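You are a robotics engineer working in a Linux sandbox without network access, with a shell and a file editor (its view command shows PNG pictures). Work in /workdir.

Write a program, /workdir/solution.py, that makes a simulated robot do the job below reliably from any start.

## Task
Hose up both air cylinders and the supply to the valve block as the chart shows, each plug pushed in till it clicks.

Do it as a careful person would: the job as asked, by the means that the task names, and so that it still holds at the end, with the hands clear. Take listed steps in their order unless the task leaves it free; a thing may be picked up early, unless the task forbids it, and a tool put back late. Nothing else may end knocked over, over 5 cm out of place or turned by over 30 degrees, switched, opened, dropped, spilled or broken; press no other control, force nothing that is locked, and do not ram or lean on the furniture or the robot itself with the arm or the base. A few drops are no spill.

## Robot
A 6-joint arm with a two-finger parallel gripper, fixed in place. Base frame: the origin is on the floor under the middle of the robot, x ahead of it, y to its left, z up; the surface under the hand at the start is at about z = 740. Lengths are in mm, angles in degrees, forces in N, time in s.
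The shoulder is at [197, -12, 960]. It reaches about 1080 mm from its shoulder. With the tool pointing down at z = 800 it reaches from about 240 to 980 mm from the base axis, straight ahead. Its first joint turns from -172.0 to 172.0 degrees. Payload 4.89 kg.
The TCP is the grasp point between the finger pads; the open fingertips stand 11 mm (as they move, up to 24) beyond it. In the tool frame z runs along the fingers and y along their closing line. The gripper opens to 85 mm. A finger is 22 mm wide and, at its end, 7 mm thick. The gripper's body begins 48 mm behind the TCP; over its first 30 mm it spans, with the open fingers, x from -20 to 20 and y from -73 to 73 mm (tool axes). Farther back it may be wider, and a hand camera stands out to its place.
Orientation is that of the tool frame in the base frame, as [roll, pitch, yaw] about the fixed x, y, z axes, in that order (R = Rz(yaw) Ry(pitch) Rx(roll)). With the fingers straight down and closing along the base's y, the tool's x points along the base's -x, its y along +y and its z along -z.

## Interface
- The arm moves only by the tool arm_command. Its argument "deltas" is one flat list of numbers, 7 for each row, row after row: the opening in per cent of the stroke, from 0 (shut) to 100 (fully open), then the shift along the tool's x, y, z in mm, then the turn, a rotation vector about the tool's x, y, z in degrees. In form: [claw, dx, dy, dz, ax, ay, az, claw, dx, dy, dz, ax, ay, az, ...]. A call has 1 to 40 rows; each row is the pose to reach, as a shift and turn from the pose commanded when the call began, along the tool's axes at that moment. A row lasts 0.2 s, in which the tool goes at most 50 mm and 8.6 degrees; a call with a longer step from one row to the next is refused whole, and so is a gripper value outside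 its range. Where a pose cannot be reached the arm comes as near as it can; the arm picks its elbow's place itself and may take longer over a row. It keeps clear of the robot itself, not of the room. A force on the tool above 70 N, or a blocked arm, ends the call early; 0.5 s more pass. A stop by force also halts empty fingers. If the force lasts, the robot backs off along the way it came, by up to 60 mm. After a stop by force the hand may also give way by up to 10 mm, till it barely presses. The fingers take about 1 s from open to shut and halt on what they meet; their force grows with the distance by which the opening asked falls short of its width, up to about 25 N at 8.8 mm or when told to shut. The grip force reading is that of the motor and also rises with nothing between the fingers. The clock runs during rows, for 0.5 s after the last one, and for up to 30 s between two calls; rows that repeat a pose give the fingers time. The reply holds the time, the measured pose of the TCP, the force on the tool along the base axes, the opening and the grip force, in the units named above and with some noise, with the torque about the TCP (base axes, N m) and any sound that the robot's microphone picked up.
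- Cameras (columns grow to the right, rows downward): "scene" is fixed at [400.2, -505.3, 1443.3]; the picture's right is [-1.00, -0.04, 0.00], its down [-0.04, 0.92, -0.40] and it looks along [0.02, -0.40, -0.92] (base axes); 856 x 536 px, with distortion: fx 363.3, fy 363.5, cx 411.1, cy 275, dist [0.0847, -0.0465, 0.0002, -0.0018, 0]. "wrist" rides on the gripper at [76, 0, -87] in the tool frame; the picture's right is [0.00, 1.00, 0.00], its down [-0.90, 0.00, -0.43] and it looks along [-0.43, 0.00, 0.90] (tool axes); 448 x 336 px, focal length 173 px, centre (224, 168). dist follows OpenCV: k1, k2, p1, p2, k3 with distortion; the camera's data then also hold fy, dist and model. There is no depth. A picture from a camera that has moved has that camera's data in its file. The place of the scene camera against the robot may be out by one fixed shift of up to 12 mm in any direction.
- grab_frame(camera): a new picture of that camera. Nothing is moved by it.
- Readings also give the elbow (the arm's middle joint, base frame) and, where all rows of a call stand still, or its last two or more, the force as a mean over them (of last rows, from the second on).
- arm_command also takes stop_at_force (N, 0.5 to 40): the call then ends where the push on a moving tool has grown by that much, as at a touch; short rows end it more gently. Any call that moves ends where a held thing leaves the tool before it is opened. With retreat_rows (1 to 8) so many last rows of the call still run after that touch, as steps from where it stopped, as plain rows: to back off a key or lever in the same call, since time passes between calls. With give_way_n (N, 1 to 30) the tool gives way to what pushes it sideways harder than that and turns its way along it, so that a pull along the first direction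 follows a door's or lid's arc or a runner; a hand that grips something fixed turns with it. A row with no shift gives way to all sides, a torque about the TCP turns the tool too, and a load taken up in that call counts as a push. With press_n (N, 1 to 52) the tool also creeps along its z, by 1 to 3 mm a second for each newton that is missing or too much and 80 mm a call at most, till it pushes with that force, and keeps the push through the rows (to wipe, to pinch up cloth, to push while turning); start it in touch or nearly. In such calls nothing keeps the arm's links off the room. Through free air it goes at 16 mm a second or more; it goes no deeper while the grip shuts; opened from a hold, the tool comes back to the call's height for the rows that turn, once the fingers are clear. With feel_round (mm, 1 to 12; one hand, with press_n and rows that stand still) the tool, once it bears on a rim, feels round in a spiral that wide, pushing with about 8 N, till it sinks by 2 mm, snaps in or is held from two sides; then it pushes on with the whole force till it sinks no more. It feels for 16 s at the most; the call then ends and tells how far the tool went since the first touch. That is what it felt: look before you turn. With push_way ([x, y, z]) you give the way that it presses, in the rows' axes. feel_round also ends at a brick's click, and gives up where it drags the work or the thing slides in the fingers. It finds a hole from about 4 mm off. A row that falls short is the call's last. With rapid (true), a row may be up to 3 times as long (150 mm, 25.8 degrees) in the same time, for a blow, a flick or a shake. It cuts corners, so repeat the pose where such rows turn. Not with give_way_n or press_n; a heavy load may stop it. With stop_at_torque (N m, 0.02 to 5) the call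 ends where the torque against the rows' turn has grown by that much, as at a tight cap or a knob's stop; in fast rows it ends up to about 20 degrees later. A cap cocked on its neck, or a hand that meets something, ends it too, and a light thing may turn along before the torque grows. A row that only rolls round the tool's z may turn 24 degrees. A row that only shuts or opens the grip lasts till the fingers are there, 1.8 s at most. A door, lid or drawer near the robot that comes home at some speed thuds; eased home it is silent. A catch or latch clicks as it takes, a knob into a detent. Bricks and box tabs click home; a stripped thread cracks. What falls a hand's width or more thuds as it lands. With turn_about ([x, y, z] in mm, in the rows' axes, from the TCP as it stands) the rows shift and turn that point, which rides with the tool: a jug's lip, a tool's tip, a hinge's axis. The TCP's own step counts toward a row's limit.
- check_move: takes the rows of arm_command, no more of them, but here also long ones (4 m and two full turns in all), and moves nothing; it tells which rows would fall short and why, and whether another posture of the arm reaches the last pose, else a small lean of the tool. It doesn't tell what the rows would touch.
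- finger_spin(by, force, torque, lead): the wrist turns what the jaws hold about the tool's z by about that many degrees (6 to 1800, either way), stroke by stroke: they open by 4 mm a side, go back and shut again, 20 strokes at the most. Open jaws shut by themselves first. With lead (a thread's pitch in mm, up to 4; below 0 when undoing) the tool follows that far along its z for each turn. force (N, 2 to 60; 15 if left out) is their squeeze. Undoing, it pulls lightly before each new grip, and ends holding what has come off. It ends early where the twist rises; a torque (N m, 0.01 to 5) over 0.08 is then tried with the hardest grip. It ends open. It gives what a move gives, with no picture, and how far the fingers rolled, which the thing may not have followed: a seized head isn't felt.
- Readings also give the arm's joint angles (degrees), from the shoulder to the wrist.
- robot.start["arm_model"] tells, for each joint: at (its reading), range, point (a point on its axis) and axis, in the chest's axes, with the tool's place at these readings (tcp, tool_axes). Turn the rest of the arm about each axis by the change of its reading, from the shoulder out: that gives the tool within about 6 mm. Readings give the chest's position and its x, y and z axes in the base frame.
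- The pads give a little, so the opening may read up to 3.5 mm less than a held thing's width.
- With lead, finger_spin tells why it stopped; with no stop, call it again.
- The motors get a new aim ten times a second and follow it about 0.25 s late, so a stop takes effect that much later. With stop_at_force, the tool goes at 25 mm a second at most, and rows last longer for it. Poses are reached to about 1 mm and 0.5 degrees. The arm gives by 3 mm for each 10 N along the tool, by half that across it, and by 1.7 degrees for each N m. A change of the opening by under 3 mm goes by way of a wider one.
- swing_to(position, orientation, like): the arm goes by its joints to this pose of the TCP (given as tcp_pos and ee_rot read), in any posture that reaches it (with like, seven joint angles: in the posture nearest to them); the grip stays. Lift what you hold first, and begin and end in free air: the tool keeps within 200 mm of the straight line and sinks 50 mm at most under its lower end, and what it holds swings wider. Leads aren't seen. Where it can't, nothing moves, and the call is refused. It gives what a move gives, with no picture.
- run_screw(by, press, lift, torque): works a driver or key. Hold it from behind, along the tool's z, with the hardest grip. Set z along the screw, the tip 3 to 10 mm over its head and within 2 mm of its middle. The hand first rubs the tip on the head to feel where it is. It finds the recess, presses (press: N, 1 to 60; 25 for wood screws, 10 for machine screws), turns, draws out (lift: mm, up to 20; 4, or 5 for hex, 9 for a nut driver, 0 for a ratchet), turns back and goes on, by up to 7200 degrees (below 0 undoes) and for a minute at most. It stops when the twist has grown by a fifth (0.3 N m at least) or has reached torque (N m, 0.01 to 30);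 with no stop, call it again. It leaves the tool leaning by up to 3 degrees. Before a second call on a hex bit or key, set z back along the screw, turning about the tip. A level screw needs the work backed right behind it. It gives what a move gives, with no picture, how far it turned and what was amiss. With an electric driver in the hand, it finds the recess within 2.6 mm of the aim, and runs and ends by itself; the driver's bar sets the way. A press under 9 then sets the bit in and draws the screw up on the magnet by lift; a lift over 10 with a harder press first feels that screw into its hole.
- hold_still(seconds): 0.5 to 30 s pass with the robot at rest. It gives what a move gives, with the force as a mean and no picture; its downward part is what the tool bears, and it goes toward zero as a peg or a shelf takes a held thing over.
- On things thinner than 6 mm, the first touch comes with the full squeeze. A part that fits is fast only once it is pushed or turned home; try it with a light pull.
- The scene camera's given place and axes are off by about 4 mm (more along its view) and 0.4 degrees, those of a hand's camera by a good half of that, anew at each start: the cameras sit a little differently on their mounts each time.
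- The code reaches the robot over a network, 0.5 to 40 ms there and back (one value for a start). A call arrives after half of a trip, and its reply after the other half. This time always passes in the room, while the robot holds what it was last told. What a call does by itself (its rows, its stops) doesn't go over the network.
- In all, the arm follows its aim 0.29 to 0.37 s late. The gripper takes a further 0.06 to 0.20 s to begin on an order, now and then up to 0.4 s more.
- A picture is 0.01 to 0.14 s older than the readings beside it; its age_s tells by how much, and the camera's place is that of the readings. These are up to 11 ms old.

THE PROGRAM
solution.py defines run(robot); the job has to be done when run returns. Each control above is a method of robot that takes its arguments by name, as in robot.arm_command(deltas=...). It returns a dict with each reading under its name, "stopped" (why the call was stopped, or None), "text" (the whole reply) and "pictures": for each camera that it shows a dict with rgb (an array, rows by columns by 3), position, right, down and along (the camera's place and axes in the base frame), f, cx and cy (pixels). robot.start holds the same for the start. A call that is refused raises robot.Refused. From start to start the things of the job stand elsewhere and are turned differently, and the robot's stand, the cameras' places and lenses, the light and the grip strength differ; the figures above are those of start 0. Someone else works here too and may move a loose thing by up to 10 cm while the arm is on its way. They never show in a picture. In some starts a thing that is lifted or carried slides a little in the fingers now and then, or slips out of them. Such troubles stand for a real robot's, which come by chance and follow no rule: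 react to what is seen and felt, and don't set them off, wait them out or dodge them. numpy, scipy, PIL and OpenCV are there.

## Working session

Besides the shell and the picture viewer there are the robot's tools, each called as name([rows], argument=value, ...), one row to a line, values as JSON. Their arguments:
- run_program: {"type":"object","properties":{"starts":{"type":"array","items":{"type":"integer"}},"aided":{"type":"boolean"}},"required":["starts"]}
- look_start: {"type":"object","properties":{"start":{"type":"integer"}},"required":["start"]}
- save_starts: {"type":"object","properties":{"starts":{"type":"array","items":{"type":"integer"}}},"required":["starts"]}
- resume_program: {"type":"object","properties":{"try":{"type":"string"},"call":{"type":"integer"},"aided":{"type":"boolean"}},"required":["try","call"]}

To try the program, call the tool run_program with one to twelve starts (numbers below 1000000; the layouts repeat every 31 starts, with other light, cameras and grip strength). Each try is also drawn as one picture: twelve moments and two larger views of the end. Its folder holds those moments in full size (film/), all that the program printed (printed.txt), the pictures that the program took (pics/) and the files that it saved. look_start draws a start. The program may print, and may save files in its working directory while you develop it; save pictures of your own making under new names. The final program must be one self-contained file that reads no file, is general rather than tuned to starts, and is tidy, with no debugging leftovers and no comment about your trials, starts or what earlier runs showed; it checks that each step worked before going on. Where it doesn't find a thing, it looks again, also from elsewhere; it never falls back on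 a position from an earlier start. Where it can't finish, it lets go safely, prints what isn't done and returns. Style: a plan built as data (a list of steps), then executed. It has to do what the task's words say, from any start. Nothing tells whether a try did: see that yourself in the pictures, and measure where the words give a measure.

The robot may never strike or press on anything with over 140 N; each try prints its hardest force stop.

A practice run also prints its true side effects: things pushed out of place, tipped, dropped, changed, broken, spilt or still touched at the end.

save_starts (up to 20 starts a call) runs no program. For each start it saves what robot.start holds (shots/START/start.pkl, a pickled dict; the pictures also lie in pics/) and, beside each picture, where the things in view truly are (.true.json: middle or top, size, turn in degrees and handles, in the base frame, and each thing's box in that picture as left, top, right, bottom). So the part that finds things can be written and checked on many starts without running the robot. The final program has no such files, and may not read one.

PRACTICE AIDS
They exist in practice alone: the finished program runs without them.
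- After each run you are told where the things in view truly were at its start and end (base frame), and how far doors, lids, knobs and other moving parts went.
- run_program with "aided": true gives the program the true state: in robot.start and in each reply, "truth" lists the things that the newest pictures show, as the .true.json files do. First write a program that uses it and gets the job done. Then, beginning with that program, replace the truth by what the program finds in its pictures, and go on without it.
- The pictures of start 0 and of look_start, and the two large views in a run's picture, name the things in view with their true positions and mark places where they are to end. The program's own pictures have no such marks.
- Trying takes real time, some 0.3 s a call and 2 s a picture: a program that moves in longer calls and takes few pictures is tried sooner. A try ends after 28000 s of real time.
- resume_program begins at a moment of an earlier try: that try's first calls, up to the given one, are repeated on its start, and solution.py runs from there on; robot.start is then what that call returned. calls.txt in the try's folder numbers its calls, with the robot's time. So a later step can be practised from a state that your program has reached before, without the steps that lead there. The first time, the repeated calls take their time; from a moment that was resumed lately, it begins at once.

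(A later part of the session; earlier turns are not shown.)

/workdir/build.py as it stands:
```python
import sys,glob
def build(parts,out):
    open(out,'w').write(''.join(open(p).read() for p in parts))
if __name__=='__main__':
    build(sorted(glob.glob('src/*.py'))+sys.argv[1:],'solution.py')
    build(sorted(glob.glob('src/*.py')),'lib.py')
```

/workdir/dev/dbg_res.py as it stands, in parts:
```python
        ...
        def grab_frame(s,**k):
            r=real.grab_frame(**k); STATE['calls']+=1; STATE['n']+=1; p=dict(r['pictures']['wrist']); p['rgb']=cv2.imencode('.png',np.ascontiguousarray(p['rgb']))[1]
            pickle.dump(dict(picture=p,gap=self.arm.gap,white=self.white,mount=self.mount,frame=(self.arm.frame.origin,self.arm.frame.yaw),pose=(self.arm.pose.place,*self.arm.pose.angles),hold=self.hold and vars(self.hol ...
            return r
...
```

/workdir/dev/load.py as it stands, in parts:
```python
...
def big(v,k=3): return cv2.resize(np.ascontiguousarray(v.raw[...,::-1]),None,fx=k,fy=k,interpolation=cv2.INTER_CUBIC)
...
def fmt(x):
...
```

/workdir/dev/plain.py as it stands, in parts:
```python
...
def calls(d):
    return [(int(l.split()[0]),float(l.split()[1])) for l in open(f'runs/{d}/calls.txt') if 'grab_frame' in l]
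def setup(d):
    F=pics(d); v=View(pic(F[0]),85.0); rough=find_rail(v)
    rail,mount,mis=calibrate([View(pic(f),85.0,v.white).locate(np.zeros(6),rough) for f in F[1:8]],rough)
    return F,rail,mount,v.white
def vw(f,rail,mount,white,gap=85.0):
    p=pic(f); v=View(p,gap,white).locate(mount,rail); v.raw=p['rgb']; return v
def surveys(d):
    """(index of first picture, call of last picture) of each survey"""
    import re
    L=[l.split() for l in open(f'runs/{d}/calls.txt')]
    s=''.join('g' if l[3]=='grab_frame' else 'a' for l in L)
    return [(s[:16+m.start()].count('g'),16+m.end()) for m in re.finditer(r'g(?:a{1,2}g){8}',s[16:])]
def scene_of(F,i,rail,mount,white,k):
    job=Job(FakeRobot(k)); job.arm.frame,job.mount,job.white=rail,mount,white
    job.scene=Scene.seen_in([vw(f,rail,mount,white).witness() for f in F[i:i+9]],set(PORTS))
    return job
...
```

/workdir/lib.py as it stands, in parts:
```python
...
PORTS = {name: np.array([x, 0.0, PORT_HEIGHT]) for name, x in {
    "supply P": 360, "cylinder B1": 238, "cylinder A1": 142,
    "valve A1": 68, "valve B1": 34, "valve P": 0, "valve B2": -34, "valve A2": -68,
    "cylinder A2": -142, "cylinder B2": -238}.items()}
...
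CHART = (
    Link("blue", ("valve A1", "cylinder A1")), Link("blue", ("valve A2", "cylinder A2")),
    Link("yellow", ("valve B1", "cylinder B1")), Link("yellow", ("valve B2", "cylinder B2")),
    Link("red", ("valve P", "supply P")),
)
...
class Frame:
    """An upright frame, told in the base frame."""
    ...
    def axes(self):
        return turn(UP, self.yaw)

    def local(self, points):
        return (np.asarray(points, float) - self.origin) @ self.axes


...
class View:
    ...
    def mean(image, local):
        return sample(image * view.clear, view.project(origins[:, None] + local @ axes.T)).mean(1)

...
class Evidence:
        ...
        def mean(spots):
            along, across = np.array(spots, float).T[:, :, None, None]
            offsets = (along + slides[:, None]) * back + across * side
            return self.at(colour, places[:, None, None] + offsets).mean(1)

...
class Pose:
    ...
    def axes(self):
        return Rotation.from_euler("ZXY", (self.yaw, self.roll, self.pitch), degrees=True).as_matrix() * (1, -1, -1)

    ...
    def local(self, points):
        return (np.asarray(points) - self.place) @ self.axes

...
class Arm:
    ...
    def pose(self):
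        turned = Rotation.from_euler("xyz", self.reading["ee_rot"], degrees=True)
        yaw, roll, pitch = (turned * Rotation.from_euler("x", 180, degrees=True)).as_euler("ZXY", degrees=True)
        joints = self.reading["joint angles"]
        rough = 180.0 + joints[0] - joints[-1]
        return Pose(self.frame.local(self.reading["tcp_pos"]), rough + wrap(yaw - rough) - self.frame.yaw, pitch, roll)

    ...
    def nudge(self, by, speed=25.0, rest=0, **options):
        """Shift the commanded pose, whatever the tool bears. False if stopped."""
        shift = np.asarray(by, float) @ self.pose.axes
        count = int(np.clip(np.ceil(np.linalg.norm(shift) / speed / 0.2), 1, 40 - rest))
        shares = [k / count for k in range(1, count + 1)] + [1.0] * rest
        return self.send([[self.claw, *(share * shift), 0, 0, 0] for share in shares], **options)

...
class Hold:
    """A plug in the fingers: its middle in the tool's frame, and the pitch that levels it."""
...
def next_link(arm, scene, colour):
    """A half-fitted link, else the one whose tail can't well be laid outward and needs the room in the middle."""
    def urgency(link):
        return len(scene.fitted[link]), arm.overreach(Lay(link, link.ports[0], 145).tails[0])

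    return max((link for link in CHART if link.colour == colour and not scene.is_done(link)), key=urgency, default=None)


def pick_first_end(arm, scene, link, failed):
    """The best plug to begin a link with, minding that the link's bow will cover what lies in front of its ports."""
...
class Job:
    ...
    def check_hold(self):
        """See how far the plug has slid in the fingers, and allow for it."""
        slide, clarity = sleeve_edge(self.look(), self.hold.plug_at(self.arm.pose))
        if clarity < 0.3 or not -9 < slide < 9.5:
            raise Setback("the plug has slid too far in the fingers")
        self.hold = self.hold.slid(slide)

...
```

View /workdir/v/a.png

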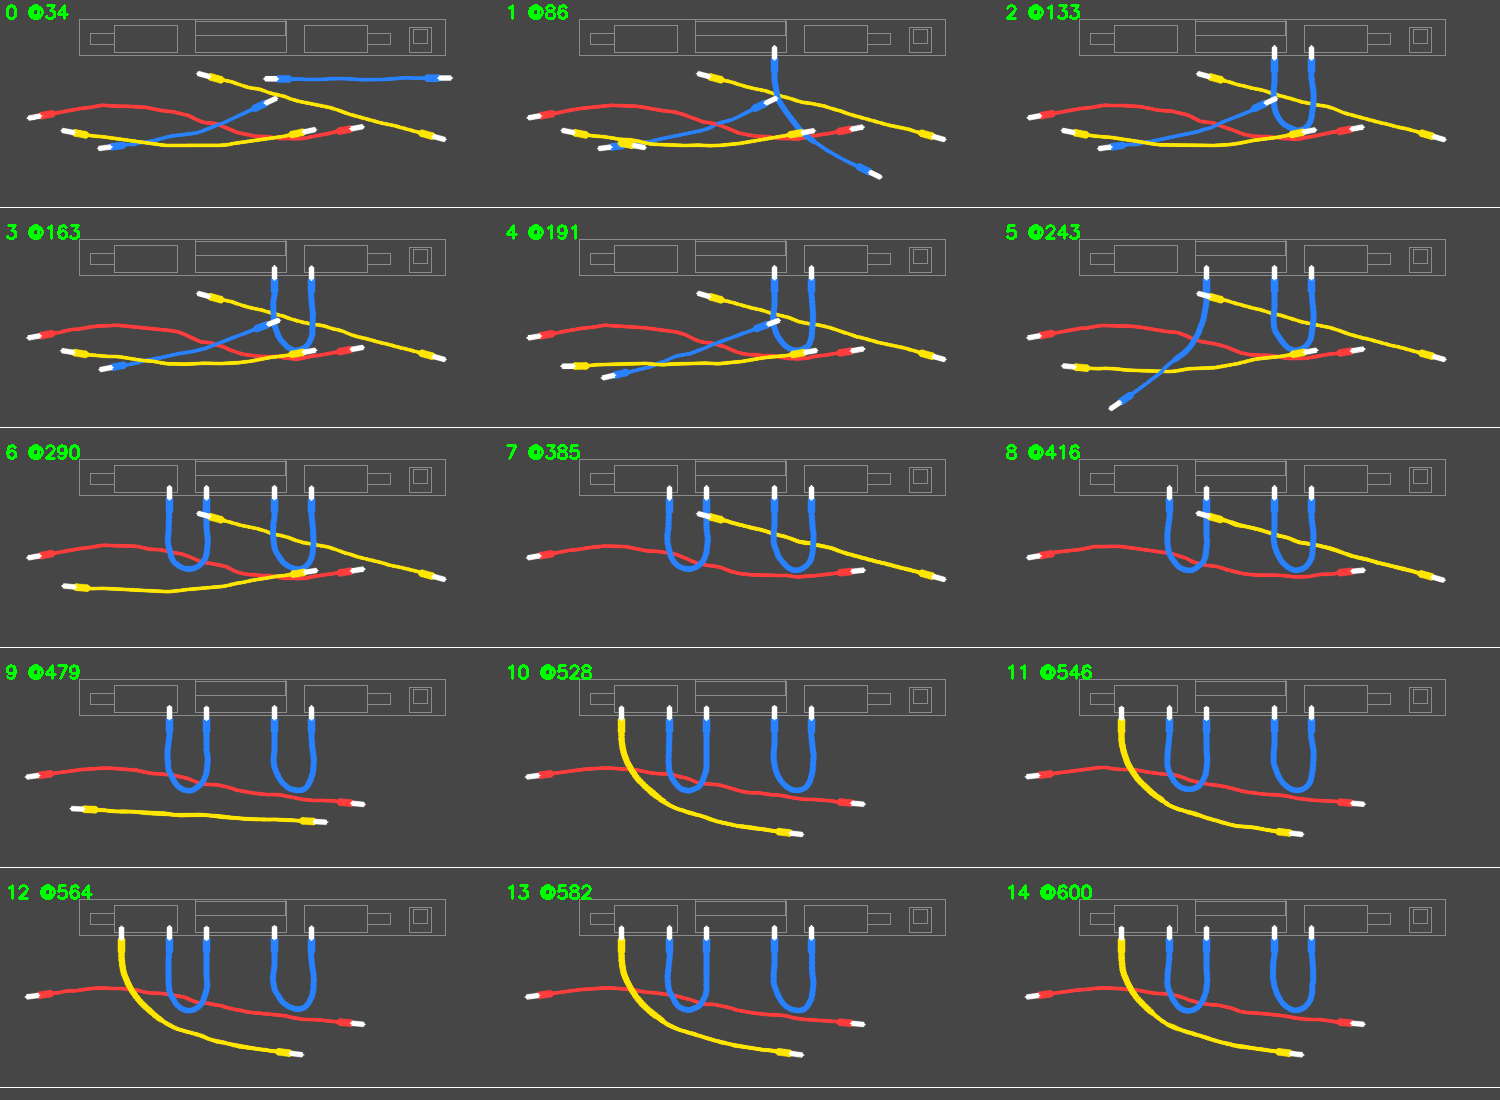

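```bash
cd /workdir && export PYTHONPATH=$PYTHONPATH:/workdir/dev:/workdir; sed -n 290,370p runs/033_start242/calls.txt | awk '{printf "%s:%s%s ", $1,$2,($4=="grab_frame"?"G":"")}'; echo; ls runs/033_start242/film; python3 - <<'E'
from plain import *
d='033_start242'; F,rail,mount,white=setup(d); C=calls(d); S=surveys(d); ims=[]
job=scene_of(F,S[6][0],rail,mount,white,25); link=next_link(job.arm,job.scene,'yellow'); print(fmt(pick_first_end(job.arm,job.scene,link,[])))
job=scene_of(F,S[11][0],rail,mount,white,25); print(job.scene.margins)
for f,(c,t) in zip(F,C):
    if 290<c<=369:
        v=vw(f,rail,mount,white,15); print(c,t,v.place,v.axes[:,2]*100)
        if c>=296:
            im=big(v,1).copy(); cv2.putText(im,str(c),(5,22),0,0.7,(0,255,0),2); ims.append(im)
ims=(ims+[ims[0]*0]*12)[:12]
cv2.imwrite('v/a.png',np.vstack([np.hstack(ims[i:i+4]) for i in range(0,12,4)]))
E
```

```text
290:472.3G 291:484.8 292:484.8G 293:486.7 294:486.7G 295:488.2 296:488.2G 297:489.6 298:490.4 299:491.2 300:492.8 301:493.6 302:495.0 303:502.8 304:507.4 305:512.6 306:517.8 307:525.4 308:533.2 309:533.2G 310:536.6 311:537.8 312:538.6 313:541.0 314:542.2 315:545.6 316:545.6G 317:546.4 318:547.2 319:548.0 320:548.8 321:549.6 322:552.0 323:553.2 324:556.6 325:556.6G 326:557.4 327:558.2 328:559.0 329:559.8 330:560.6 331:563.0 332:564.2 333:567.5 334:567.6G 335:568.4 336:569.2 337:571.6 338:572.8 339:576.2 340:576.2G 341:577.0 342:577.8 343:578.6 344:581.0 345:582.2 346:585.5 347:585.5G 348:586.4 349:588.8 350:590.0 351:593.4 352:593.4G 353:594.2 354:596.6 355:597.8 356:601.2 357:601.2G 358:602.2 359:603.0 360:605.4 361:606.6 362:610.0 363:610.0G 364:618.6 365:621.6 366:623.0 367:624.6 368:628.8 369:628.8G 370:630.9 
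00_0s.png
01_60s.png
02_117s.png
03_198s.png
04_315s.png
05_491s.png
06_673s.png
07_891s.png
08_1103s.png
09_1359s.png
10_1683s.png
11_2011s.png
Pick(Plug(yellow [-328.7  183.3    7.2] y6 r2.1 s0.97) cylinder B2 Grip(Pose[-316.8  184.5   24.7][5.5 0.  0. ] gap 39 cost 0 shove 0) lane 200)
{'blue': np.float64(11.360785024777789), 'yellow': np.float64(14.50768889494443), 'red': np.float64(11.198992095340284)}
292 484.8 [-243.7  116.   219. ] [-42.4  -4.2 -90.5]
294 486.7 [-227.6  251.3  213.8] [-42.5  -4.2 -90.4]
296 488.2 [-241.4  189.   178.1] [-42.5  -3.7 -90.4]
309 533.2 [-238.4  149.3  177.3] [  0.3 -42.4 -90.6]
316 545.6 [-236.7  119.6  150.7] [ -0.6 -43.1 -90.2]
325 556.6 [-237.6  113.6  155.4] [ -0.1 -38.  -92.5]
334 567.6 [-237.2  120.6  152.4] [  0.  -42.9 -90.3]
340 576.2 [-237.2  109.   158.1] [  0.2 -32.6 -94.5]
347 585.5 [-235.8  120.8  151.2] [  0.  -43.1 -90.2]
352 593.4 [-239.9  118.7  150.6] [ -0.2 -42.4 -90.6]
357 601.2 [-236.2  119.4  155.1] [ -0.6 -42.5 -90.5]
363 610.0 [-237.6  101.2  162. ] [ -0.  -28.2 -95.9]
369 628.8 [379.9 248.1 282.8] [  8.4 -46.4 -88.2]
```

View /workdir/v/a.png

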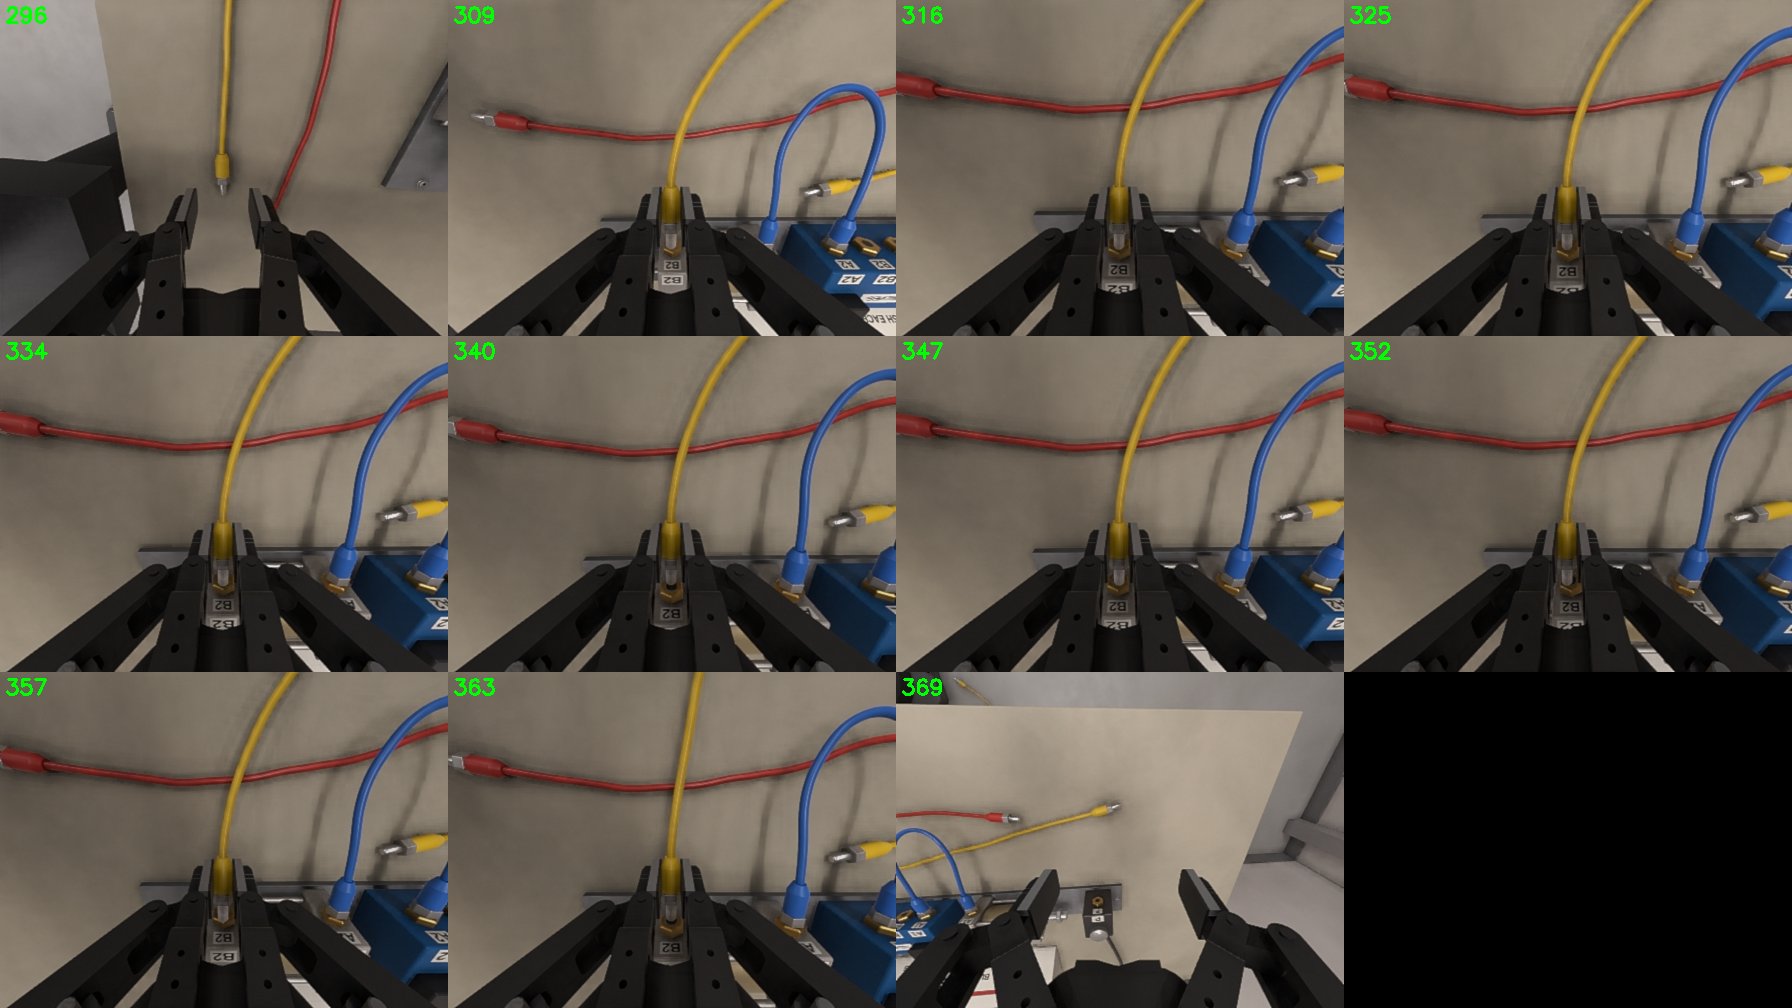

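```bash
cd /workdir && export PYTHONPATH=$PYTHONPATH:/workdir/dev:/workdir
cat > dev/cases.py <<'E'
from plain import *
T={}
for d in ('033_start242','024_start201','028_start240','028_start219','033_start230'):
    F,rail,mount,white=setup(d); S=surveys(d); C=calls(d)
    for (i,c),(j,_) in zip(S,S[1:]):
        if j-i-9>=11:
            k=i+12; v=vw(F[k],rail,mount,white,15); port=min(PORTS,key=lambda p:abs(PORTS[p][0]-v.place[0]))
            colour=[l.colour for l in CHART if port in l.ports][0]
            T[C[k][1]]=(rail.origin.tolist(),float(rail.yaw),mount.tolist(),np.asarray(white).tolist(),port,colour)
            print(d,'in-hand call',C[k],'survey ends',c,port,v.place,v.axes[:,2]*100)
open('dev/cases_data.py','w').write('\nCASES=%r\n'%T)
E
python3 dev/cases.py; cat > dev/probe2.py <<'E'

np.set_printoptions(precision=1, suppress=True, linewidth=200)
def case(robot):
    o,y,m,w,port,colour=CASES[min(CASES,key=lambda t:abs(t-robot.start['clock']))]
    job=Job(robot); job.arm.frame,job.mount,job.white=Frame(np.array(o),y),np.array(m),np.array(w,np.float32); job.arm.claw=0.0
    pitch=job.arm.pose.pitch
    job.hold=Hold(colour,np.array([-12.0,0,17.2]),pitch); return job,port
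def true_hold(job,n=6):
    arm=job.arm; R=[]
    for k in range(n):
        if k: arm.nudge(np.array([0,1.37,1.29])*(1 if k<=n//2 else -1.3),rest=2)
        T=job.robot.grab_frame(camera='wrist')['truth']; T=T if isinstance(T,list) else T['things']
        t=min((t for t in T if 'plug' in t['name']),key=lambda t:np.linalg.norm(arm.frame.local(t['centre'])-arm.pose.place))
        R.append(np.r_[arm.pose.local(arm.frame.local(t['centre'])),t['tilt'],t['foot_top_z'][1]-t['foot_top_z'][0]])
    return np.mean(R,0),t
def run(robot):
    job,port=case(robot); print(port,job.arm.pose,'gap',job.arm.gap)
    job.check_hold(); print('believed',job.hold.middle,job.hold.pitch); print('true',*true_hold(job))
E
python3 build.py dev/cases_data.py dev/probe2.py
```

```text
033_start242 in-hand call (309, 533.2) survey ends 290 cylinder B2 [-238.4  149.3  177.3] [  0.3 -42.4 -90.6]
024_start201 in-hand call (397, 746.3) survey ends 376 valve B2 [-35.6 146.8 176.1] [ -0.2 -43.1 -90.3]
028_start240 in-hand call (524, 959.0) survey ends 505 supply P [310.3 147.7 167.9] [ 42.4 -42.4 -80. ]
028_start219 in-hand call (244, 432.2) survey ends 230 valve A1 [ 67.1 185.6 200.4] [  0.3 -43.3 -90.2]
033_start230 in-hand call (290, 534.0) survey ends 276 valve B2 [-32.7 226.8 150.7] [ -0.2 -80.5 -59.3]
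```

resume_program(try="033_start242", call=309, aided=true)

```text
start 242: the program ran to its end; ended at 539 s after 12 calls; force stops 0; side effects: ca yellow2 hose b is still touched; picture: runs/034_start242/film.png
truly, at the start (base frame, mm): red air hose middle [411.0, -395.0, 744.0]; red hose plug middle [720.0, -380.0, 747.0], turned -20.0 degrees; red hose plug middle [101.0, -406.0, 747.0], turned -15.0 degrees; yellow air hose middle [662.0, -425.0, 744.0]; yellow hose plug middle [884.0, -366.0, 747.0], turned 17.0 degrees; yellow hose plug middle [439.0, -484.0, 747.0], turned 16.0 degrees; yellow air hose middle [397.0, -355.0, 748.0]; yellow hose plug middle [625.0, -373.0, 748.0], turned -104.0 degrees; yellow hose plug middle [169.0, -372.0, 748.0], turned 102.0 degrees; blue air hose middle [735.0, -481.0, 744.0]; blue hose plug middle [895.0, -482.0, 747.0], turned 23.0 degrees; blue hose plug middle [575.0, -480.0, 747.0], turned -44.0 degrees; blue air hose middle [398.0, -376.0, 747.0]; blue hose plug middle [548.0, -431.0, 748.0], turned 155.0 degrees; blue hose plug middle [242.0, -344.0, 748.0], turned 53.0 degrees
truly, at the end (base frame, mm): red air hose middle [410.0, -394.0, 744.0]; red hose plug middle [721.0, -375.0, 748.0], turned -88.0 degrees; red hose plug middle [100.0, -406.0, 748.0], turned -79.0 degrees; yellow air hose middle [662.0, -425.0, 744.0]; yellow hose plug middle [884.0, -366.0, 747.0], turned 16.0 degrees; yellow hose plug middle [439.0, -484.0, 747.0], turned 16.0 degrees; yellow air hose middle [392.0, -313.0, 763.0]; yellow hose plug middle [599.0, -229.0, 747.0], turned -77.0 degrees; yellow hose plug middle [261.0, -466.0, 816.0], turned 174.0 degrees; blue air hose middle [607.0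, -430.0, 782.0]; blue hose plug middle [642.0, -518.0, 787.0], turned 150.0 degrees; blue hose plug middle [568.0, -518.0, 787.0], turned -3.0 degrees; blue air hose middle [395.0, -430.0, 779.0]; blue hose plug middle [432.0, -518.0, 787.0], turned -1.0 degrees; blue hose plug middle [358.0, -518.0, 787.0], turned 113.0 degrees; hose chart middle [530.0, -809.0, 873.0], turned 178.0 degrees
cylinder B2 Pose(place=array([-238.8,   72.9,   90.2]), yaw=np.float64(89.99500987037294), pitch=np.float64(-0.20000030461532217), roll=np.float64(-0.09999939076516438)) gap 14.8
believed [-12.5   0.   17.2] -0.20000030461532217
true [-12.5  -0.2  14.8 102.   31.8] {'name': 'yellow hose plug', 'centre': [261.0, -466.0, 816.0], 'size': [15.0, 17.0, 50.0], 'yaw': 174.0, 'tilt': 102, 'foot_top_z': [800.0, 832.0]}
```

resume_program(try="028_start219", call=244, aided=true)

```text
start 219: the program ran to its end; ended at 439 s after 12 calls; force stops 0; side effects: ca blue1 hose b is still touched; picture: runs/035_start219/film.png
truly, at the start (base frame, mm): red air hose middle [536.0, -359.0, 743.0]; red hose plug middle [851.0, -369.0, 747.0], turned 5.0 degrees; red hose plug middle [221.0, -349.0, 747.0], turned -1.0 degrees; yellow air hose middle [668.0, -463.0, 744.0]; yellow hose plug middle [898.0, -476.0, 747.0], turned 3.0 degrees; yellow hose plug middle [439.0, -450.0, 747.0], turned 0.0 degrees; yellow air hose middle [466.0, -386.0, 745.0]; yellow hose plug middle [693.0, -351.0, 748.0], turned -169.0 degrees; yellow hose plug middle [238.0, -413.0, 747.0], turned 9.0 degrees; blue air hose middle [530.0, -517.0, 744.0]; blue hose plug middle [690.0, -504.0, 747.0], turned 4.0 degrees; blue hose plug middle [371.0, -529.0, 747.0], turned 4.0 degrees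; blue air hose middle [206.0, -500.0, 744.0]; blue hose plug middle [365.0, -481.0, 747.0], turned 6.0 degrees; blue hose plug middle [47.0, -519.0, 747.0], turned 6.0 degrees
truly, at the end (base frame, mm): red air hose middle [534.0, -361.0, 744.0]; red hose plug middle [848.0, -369.0, 748.0], turned -39.0 degrees; red hose plug middle [219.0, -349.0, 748.0], turned 54.0 degrees; yellow air hose middle [668.0, -463.0, 744.0]; yellow hose plug middle [898.0, -476.0, 747.0], turned -2.0 degrees; yellow hose plug middle [439.0, -450.0, 748.0], turned 54.0 degrees; yellow air hose middle [466.0, -386.0, 745.0]; yellow hose plug middle [693.0, -352.0, 748.0], turned -170.0 degrees; yellow hose plug middle [237.0, -414.0, 748.0], turned 113.0 degrees; blue air hose middle [567.0, -448.0, 782.0]; blue hose plug middle [592.0, -568.0, 787.0], turned -93.0 degrees; blue hose plug middle [516.0, -480.0, 836.0], turned 68.0 degrees; blue air hose middle [345.0, -480.0, 778.0]; blue hose plug middle [382.0, -568.0, 787.0], turned -176.0 degrees; blue hose plug middle [308.0, -567.0, 786.0], turned 172.0 degrees; hose chart middle [461.0, -844.0, 873.0], turned 167.0 degrees
valve A1 Pose(place=array([ 67.4, 109.2, 110.5]), yaw=np.float64(90.11552343698267), pitch=np.float64(0.10000015230858982), roll=np.float64(0.09999984769116875)) gap 14.7
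believed [-10.8   0.   17.2] 0.10000015230858982
true [-13.4  -0.1  15.1 117.   38.2] {'name': 'blue hose plug', 'centre': [516.0, -480.0, 836.0], 'size': [15.0, 17.0, 50.0], 'yaw': 68.0, 'tilt': 117, 'foot_top_z': [817.0, 855.0]}
```

resume_program(try="033_start230", call=290, aided=true)

```text
start 230: the program crashed; ended at 534 s after 1 calls; force stops 0; side effects: ca yellow2 hose a is still touched; picture: runs/036_start230/film.png
truly, at the start (base frame, mm): red air hose middle [534.0, -479.0, 743.0]; red hose plug middle [838.0, -400.0, 747.0], turned 19.0 degrees; red hose plug middle [228.0, -556.0, 747.0], turned 19.0 degrees; yellow air hose middle [556.0, -429.0, 746.0]; yellow hose plug middle [766.0, -506.0, 748.0], turned 144.0 degrees; yellow hose plug middle [329.0, -416.0, 747.0], turned 4.0 degrees; yellow air hose middle [336.0, -437.0, 745.0]; yellow hose plug middle [566.0, -434.0, 747.0], turned 94.0 degrees; yellow hose plug middle [106.0, -431.0, 747.0], turned -93.0 degrees; blue air hose middle [622.0, -567.0, 744.0]; blue hose plug middle [781.0, -553.0, 747.0], turned 5.0 degrees; blue hose plug middle [462.0, -580.0, 747.0], turned 4.0 degrees; blue air hose middle [253.0, -486.0, 744.0]; blue hose plug middle [410.0, -458.0, 747.0], turned 7.0 degrees; blue hose plug middle [99.0, -529.0, 747.0], turned 25.0 degrees
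truly, at the end (base frame, mm): red air hose middle [534.0, -479.0, 743.0]; red hose plug middle [838.0, -400.0, 748.0], turned 61.0 degrees; red hose plug middle [228.0, -555.0, 748.0], turned 56.0 degrees; yellow air hose middle [556.0, -430.0, 746.0]; yellow hose plug middle [775.0, -492.0, 748.0], turned 154.0 degrees; yellow hose plug middle [328.0, -416.0, 748.0], turned 84.0 degrees; yellow air hose middle [253.0, -467.0, 788.0]; yellow hose plug middle [366.0, -531.0, 830.0], turned -3.0 degrees; yellow hose plug middle [162.0, -618.0, 787.0], turned 0.0 degrees; blue air hose middle [507.0, -530.0, 780.0]; blue hose plug middle [468.0, -618.0, 787.0], turned -28.0 degrees; blue hose plug middle [542.0, -618.0, 787.0], turned -18.0 degrees; blue air hose middle [297.0, -530.0, 780.0]; blue hose plug middle [332.0, -618.0, 787.0], turned 133.0 degrees; blue hose plug middle [258.0, -618.0, 787.0], turned 156.0 degrees; hose chart middle [392.0, -936.0, 873.0], turned 172.0 degrees
valve B2 Pose(place=array([-33.1, 120.1, 110.9]), yaw=np.float64(89.88441015955364), pitch=np.float64(28.20032709014155), roll=np.float64(-0.2643907658497835)) gap 14.8
Traceback (most recent call last):
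  File "solution.py", line 1514, in run
    job.check_hold(); print('believed',job.hold.middle,job.hold.pitch); print('true',*true_hold(job))
    ~~~~~~~~~~~~~~^^
  File "solution.py", line 1240, in check_hold
    raise Setback("the plug has slid too far in the fingers")
<run_path>.Setback: the plug has slid too far in the fingers
```

resume_program(try="024_start201", call=397, aided=true)

```text
start 201: the program ran to its end; ended at 753 s after 12 calls; force stops 0; side effects: ca yellow1 hose b is still touched; picture: runs/037_start201/film.png
truly, at the start (base frame, mm): red air hose middle [700.0, -287.0, 743.0]; red hose plug middle [1014.0, -268.0, 747.0], turned 6.0 degrees; red hose plug middle [385.0, -306.0, 747.0], turned 5.0 degrees; yellow air hose middle [575.0, -458.0, 745.0]; yellow hose plug middle [805.0, -462.0, 747.0], turned 5.0 degrees; yellow hose plug middle [350.0, -420.0, 748.0], turned 164.0 degrees; yellow air hose middle [603.0, -356.0, 744.0]; yellow hose plug middle [833.0, -367.0, 747.0], turned 3.0 degrees; yellow hose plug middle [374.0, -344.0, 747.0], turned 0.0 degrees; blue air hose middle [860.0, -473.0, 744.0]; blue hose plug middle [1018.0, -446.0, 747.0], turned 5.0 degrees; blue hose plug middle [702.0, -500.0, 747.0], turned 12.0 degrees; blue air hose middle [323.0, -464.0, 744.0]; blue hose plug middle [468.0, -397.0, 747.0], turned 25.0 degrees; blue hose plug middle [171.0, -513.0, 747.0], turned 11.0 degrees
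truly, at the end (base frame, mm): red air hose middle [700.0, -287.0, 744.0]; red hose plug middle [1014.0, -267.0, 748.0], turned -47.0 degrees; yellow air hose middle [416.0, -375.0, 758.0]; yellow hose plug middle [199.0, -404.0, 748.0], turned 117.0 degrees; yellow hose plug middle [564.0, -466.0, 817.0], turned 165.0 degrees; yellow air hose middle [736.0, -405.0, 766.0]; yellow hose plug middle [838.0, -518.0, 787.0], turned -3.0 degrees; yellow hose plug middle [634.0, -518.0, 787.0], turned 169.0 degrees; blue air hose middle [494.0, -430.0, 780.0]; blue hose plug middle [532.0, -518.0, 787.0], turned -51.0 degrees; blue hose plug middle [458.0, -518.0, 787.0], turned -71.0 degrees; blue air hose middle [707.0, -429.0, 779.0]; blue hose plug middle [742.0, -517.0, 787.0], turned -180.0 degrees; blue hose plug middle [668.0, -518.0, 787.0], turned 112.0 degrees; hose chart middle [584.0, -827.0, 873.0], turned -169.0 degrees
valve B2 Pose(place=array([-34.9,  71.7,  90.6]), yaw=np.float64(90.09212823229731), pitch=np.float64(0.10000000000000014), roll=np.float64(0.0)) gap 14.6
believed [-11.    0.   17.2] 0.10000000000000014
true [-11.1   0.1  14.2 107.   36.2] {'name': 'yellow hose plug', 'centre': [564.0, -466.0, 817.0], 'size': [15.0, 17.0, 50.0], 'yaw': 165.0, 'tilt': 107, 'foot_top_z': [799.0, 835.0]}
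```

resume_program(try="028_start240", call=524, aided=true)

```text
start 240: the program ran to its end; ended at 965 s after 12 calls; force stops 0; side effects: ca red hose a is still touched; picture: runs/038_start240/film.png
truly, at the start (base frame, mm): red air hose middle [466.0, -280.0, 743.0]; red hose plug middle [781.0, -284.0, 747.0], turned 1.0 degrees; red hose plug middle [151.0, -275.0, 747.0], turned 1.0 degrees; yellow air hose middle [657.0, -334.0, 744.0]; yellow hose plug middle [887.0, -344.0, 747.0], turned 1.0 degrees; yellow hose plug middle [427.0, -324.0, 747.0], turned 0.0 degrees; yellow air hose middle [348.0, -466.0, 749.0]; yellow hose plug middle [478.0, -645.0, 748.0], turned 26.0 degrees; yellow hose plug middle [154.0, -357.0, 747.0], turned -108.0 degrees; blue air hose middle [726.0, -373.0, 744.0]; blue hose plug middle [886.0, -383.0, 747.0], turned -4.0 degrees; blue hose plug middle [567.0, -356.0, 747.0], turned -11.0 degrees; blue air hose middle [436.0, -471.0, 744.0]; blue hose plug middle [596.0, -472.0, 747.0], turned -2.0 degrees; blue hose plug middle [276.0, -471.0, 747.0], turned -3.0 degrees
truly, at the end (base frame, mm): red air hose middle [691.0, -339.0, 756.0]; red hose plug middle [912.0, -467.0, 811.0], turned -18.0 degrees; red hose plug middle [384.0, -340.0, 748.0], turned -75.0 degrees; yellow air hose middle [687.0, -405.0, 766.0]; yellow hose plug middle [788.0, -518.0, 787.0], turned -19.0 degrees; yellow hose plug middle [584.0, -518.0, 787.0], turned 172.0 degrees; yellow air hose middle [414.0, -405.0, 766.0]; yellow hose plug middle [516.0, -517.0, 787.0], turned -1.0 degrees; yellow hose plug middle [312.0, -518.0, 787.0], turned 1.0 degrees; blue air hose middle [444.0, -430.0, 780.0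]; blue hose plug middle [482.0, -518.0, 787.0], turned -146.0 degrees; blue hose plug middle [408.0, -518.0, 787.0], turned -68.0 degrees; blue air hose middle [657.0, -430.0, 780.0]; blue hose plug middle [692.0, -518.0, 787.0], turned 178.0 degrees; blue hose plug middle [618.0, -518.0, 787.0], turned 165.0 degrees
supply P Pose(place=array([352.3,  72.9,  89.2]), yaw=np.float64(90.13921422604687), pitch=np.float64(-0.33945564437240106), roll=np.float64(-27.899584154827433)) gap 14.8
believed [-7.8  0.  17.2] -0.33945564437240106
true [-12.5  -0.1  21.1  98.   28.3] {'name': 'red hose plug', 'centre': [912.0, -467.0, 811.0], 'size': [15.0, 17.0, 50.0], 'yaw': -18.0, 'tilt': 98, 'foot_top_z': [797.0, 825.0]}
```

```bash
cd /workdir && python3 build.py && cmp solution.py solution_033.py && echo same && wc -l src/*.py
```

```text
same
  189 src/a_geom.py
   95 src/b_rail.py
  289 src/c_hoses.py
  170 src/d_arm.py
  136 src/e_grip.py
  271 src/f_plan.py
  344 src/g_task.py
 1494 total
```

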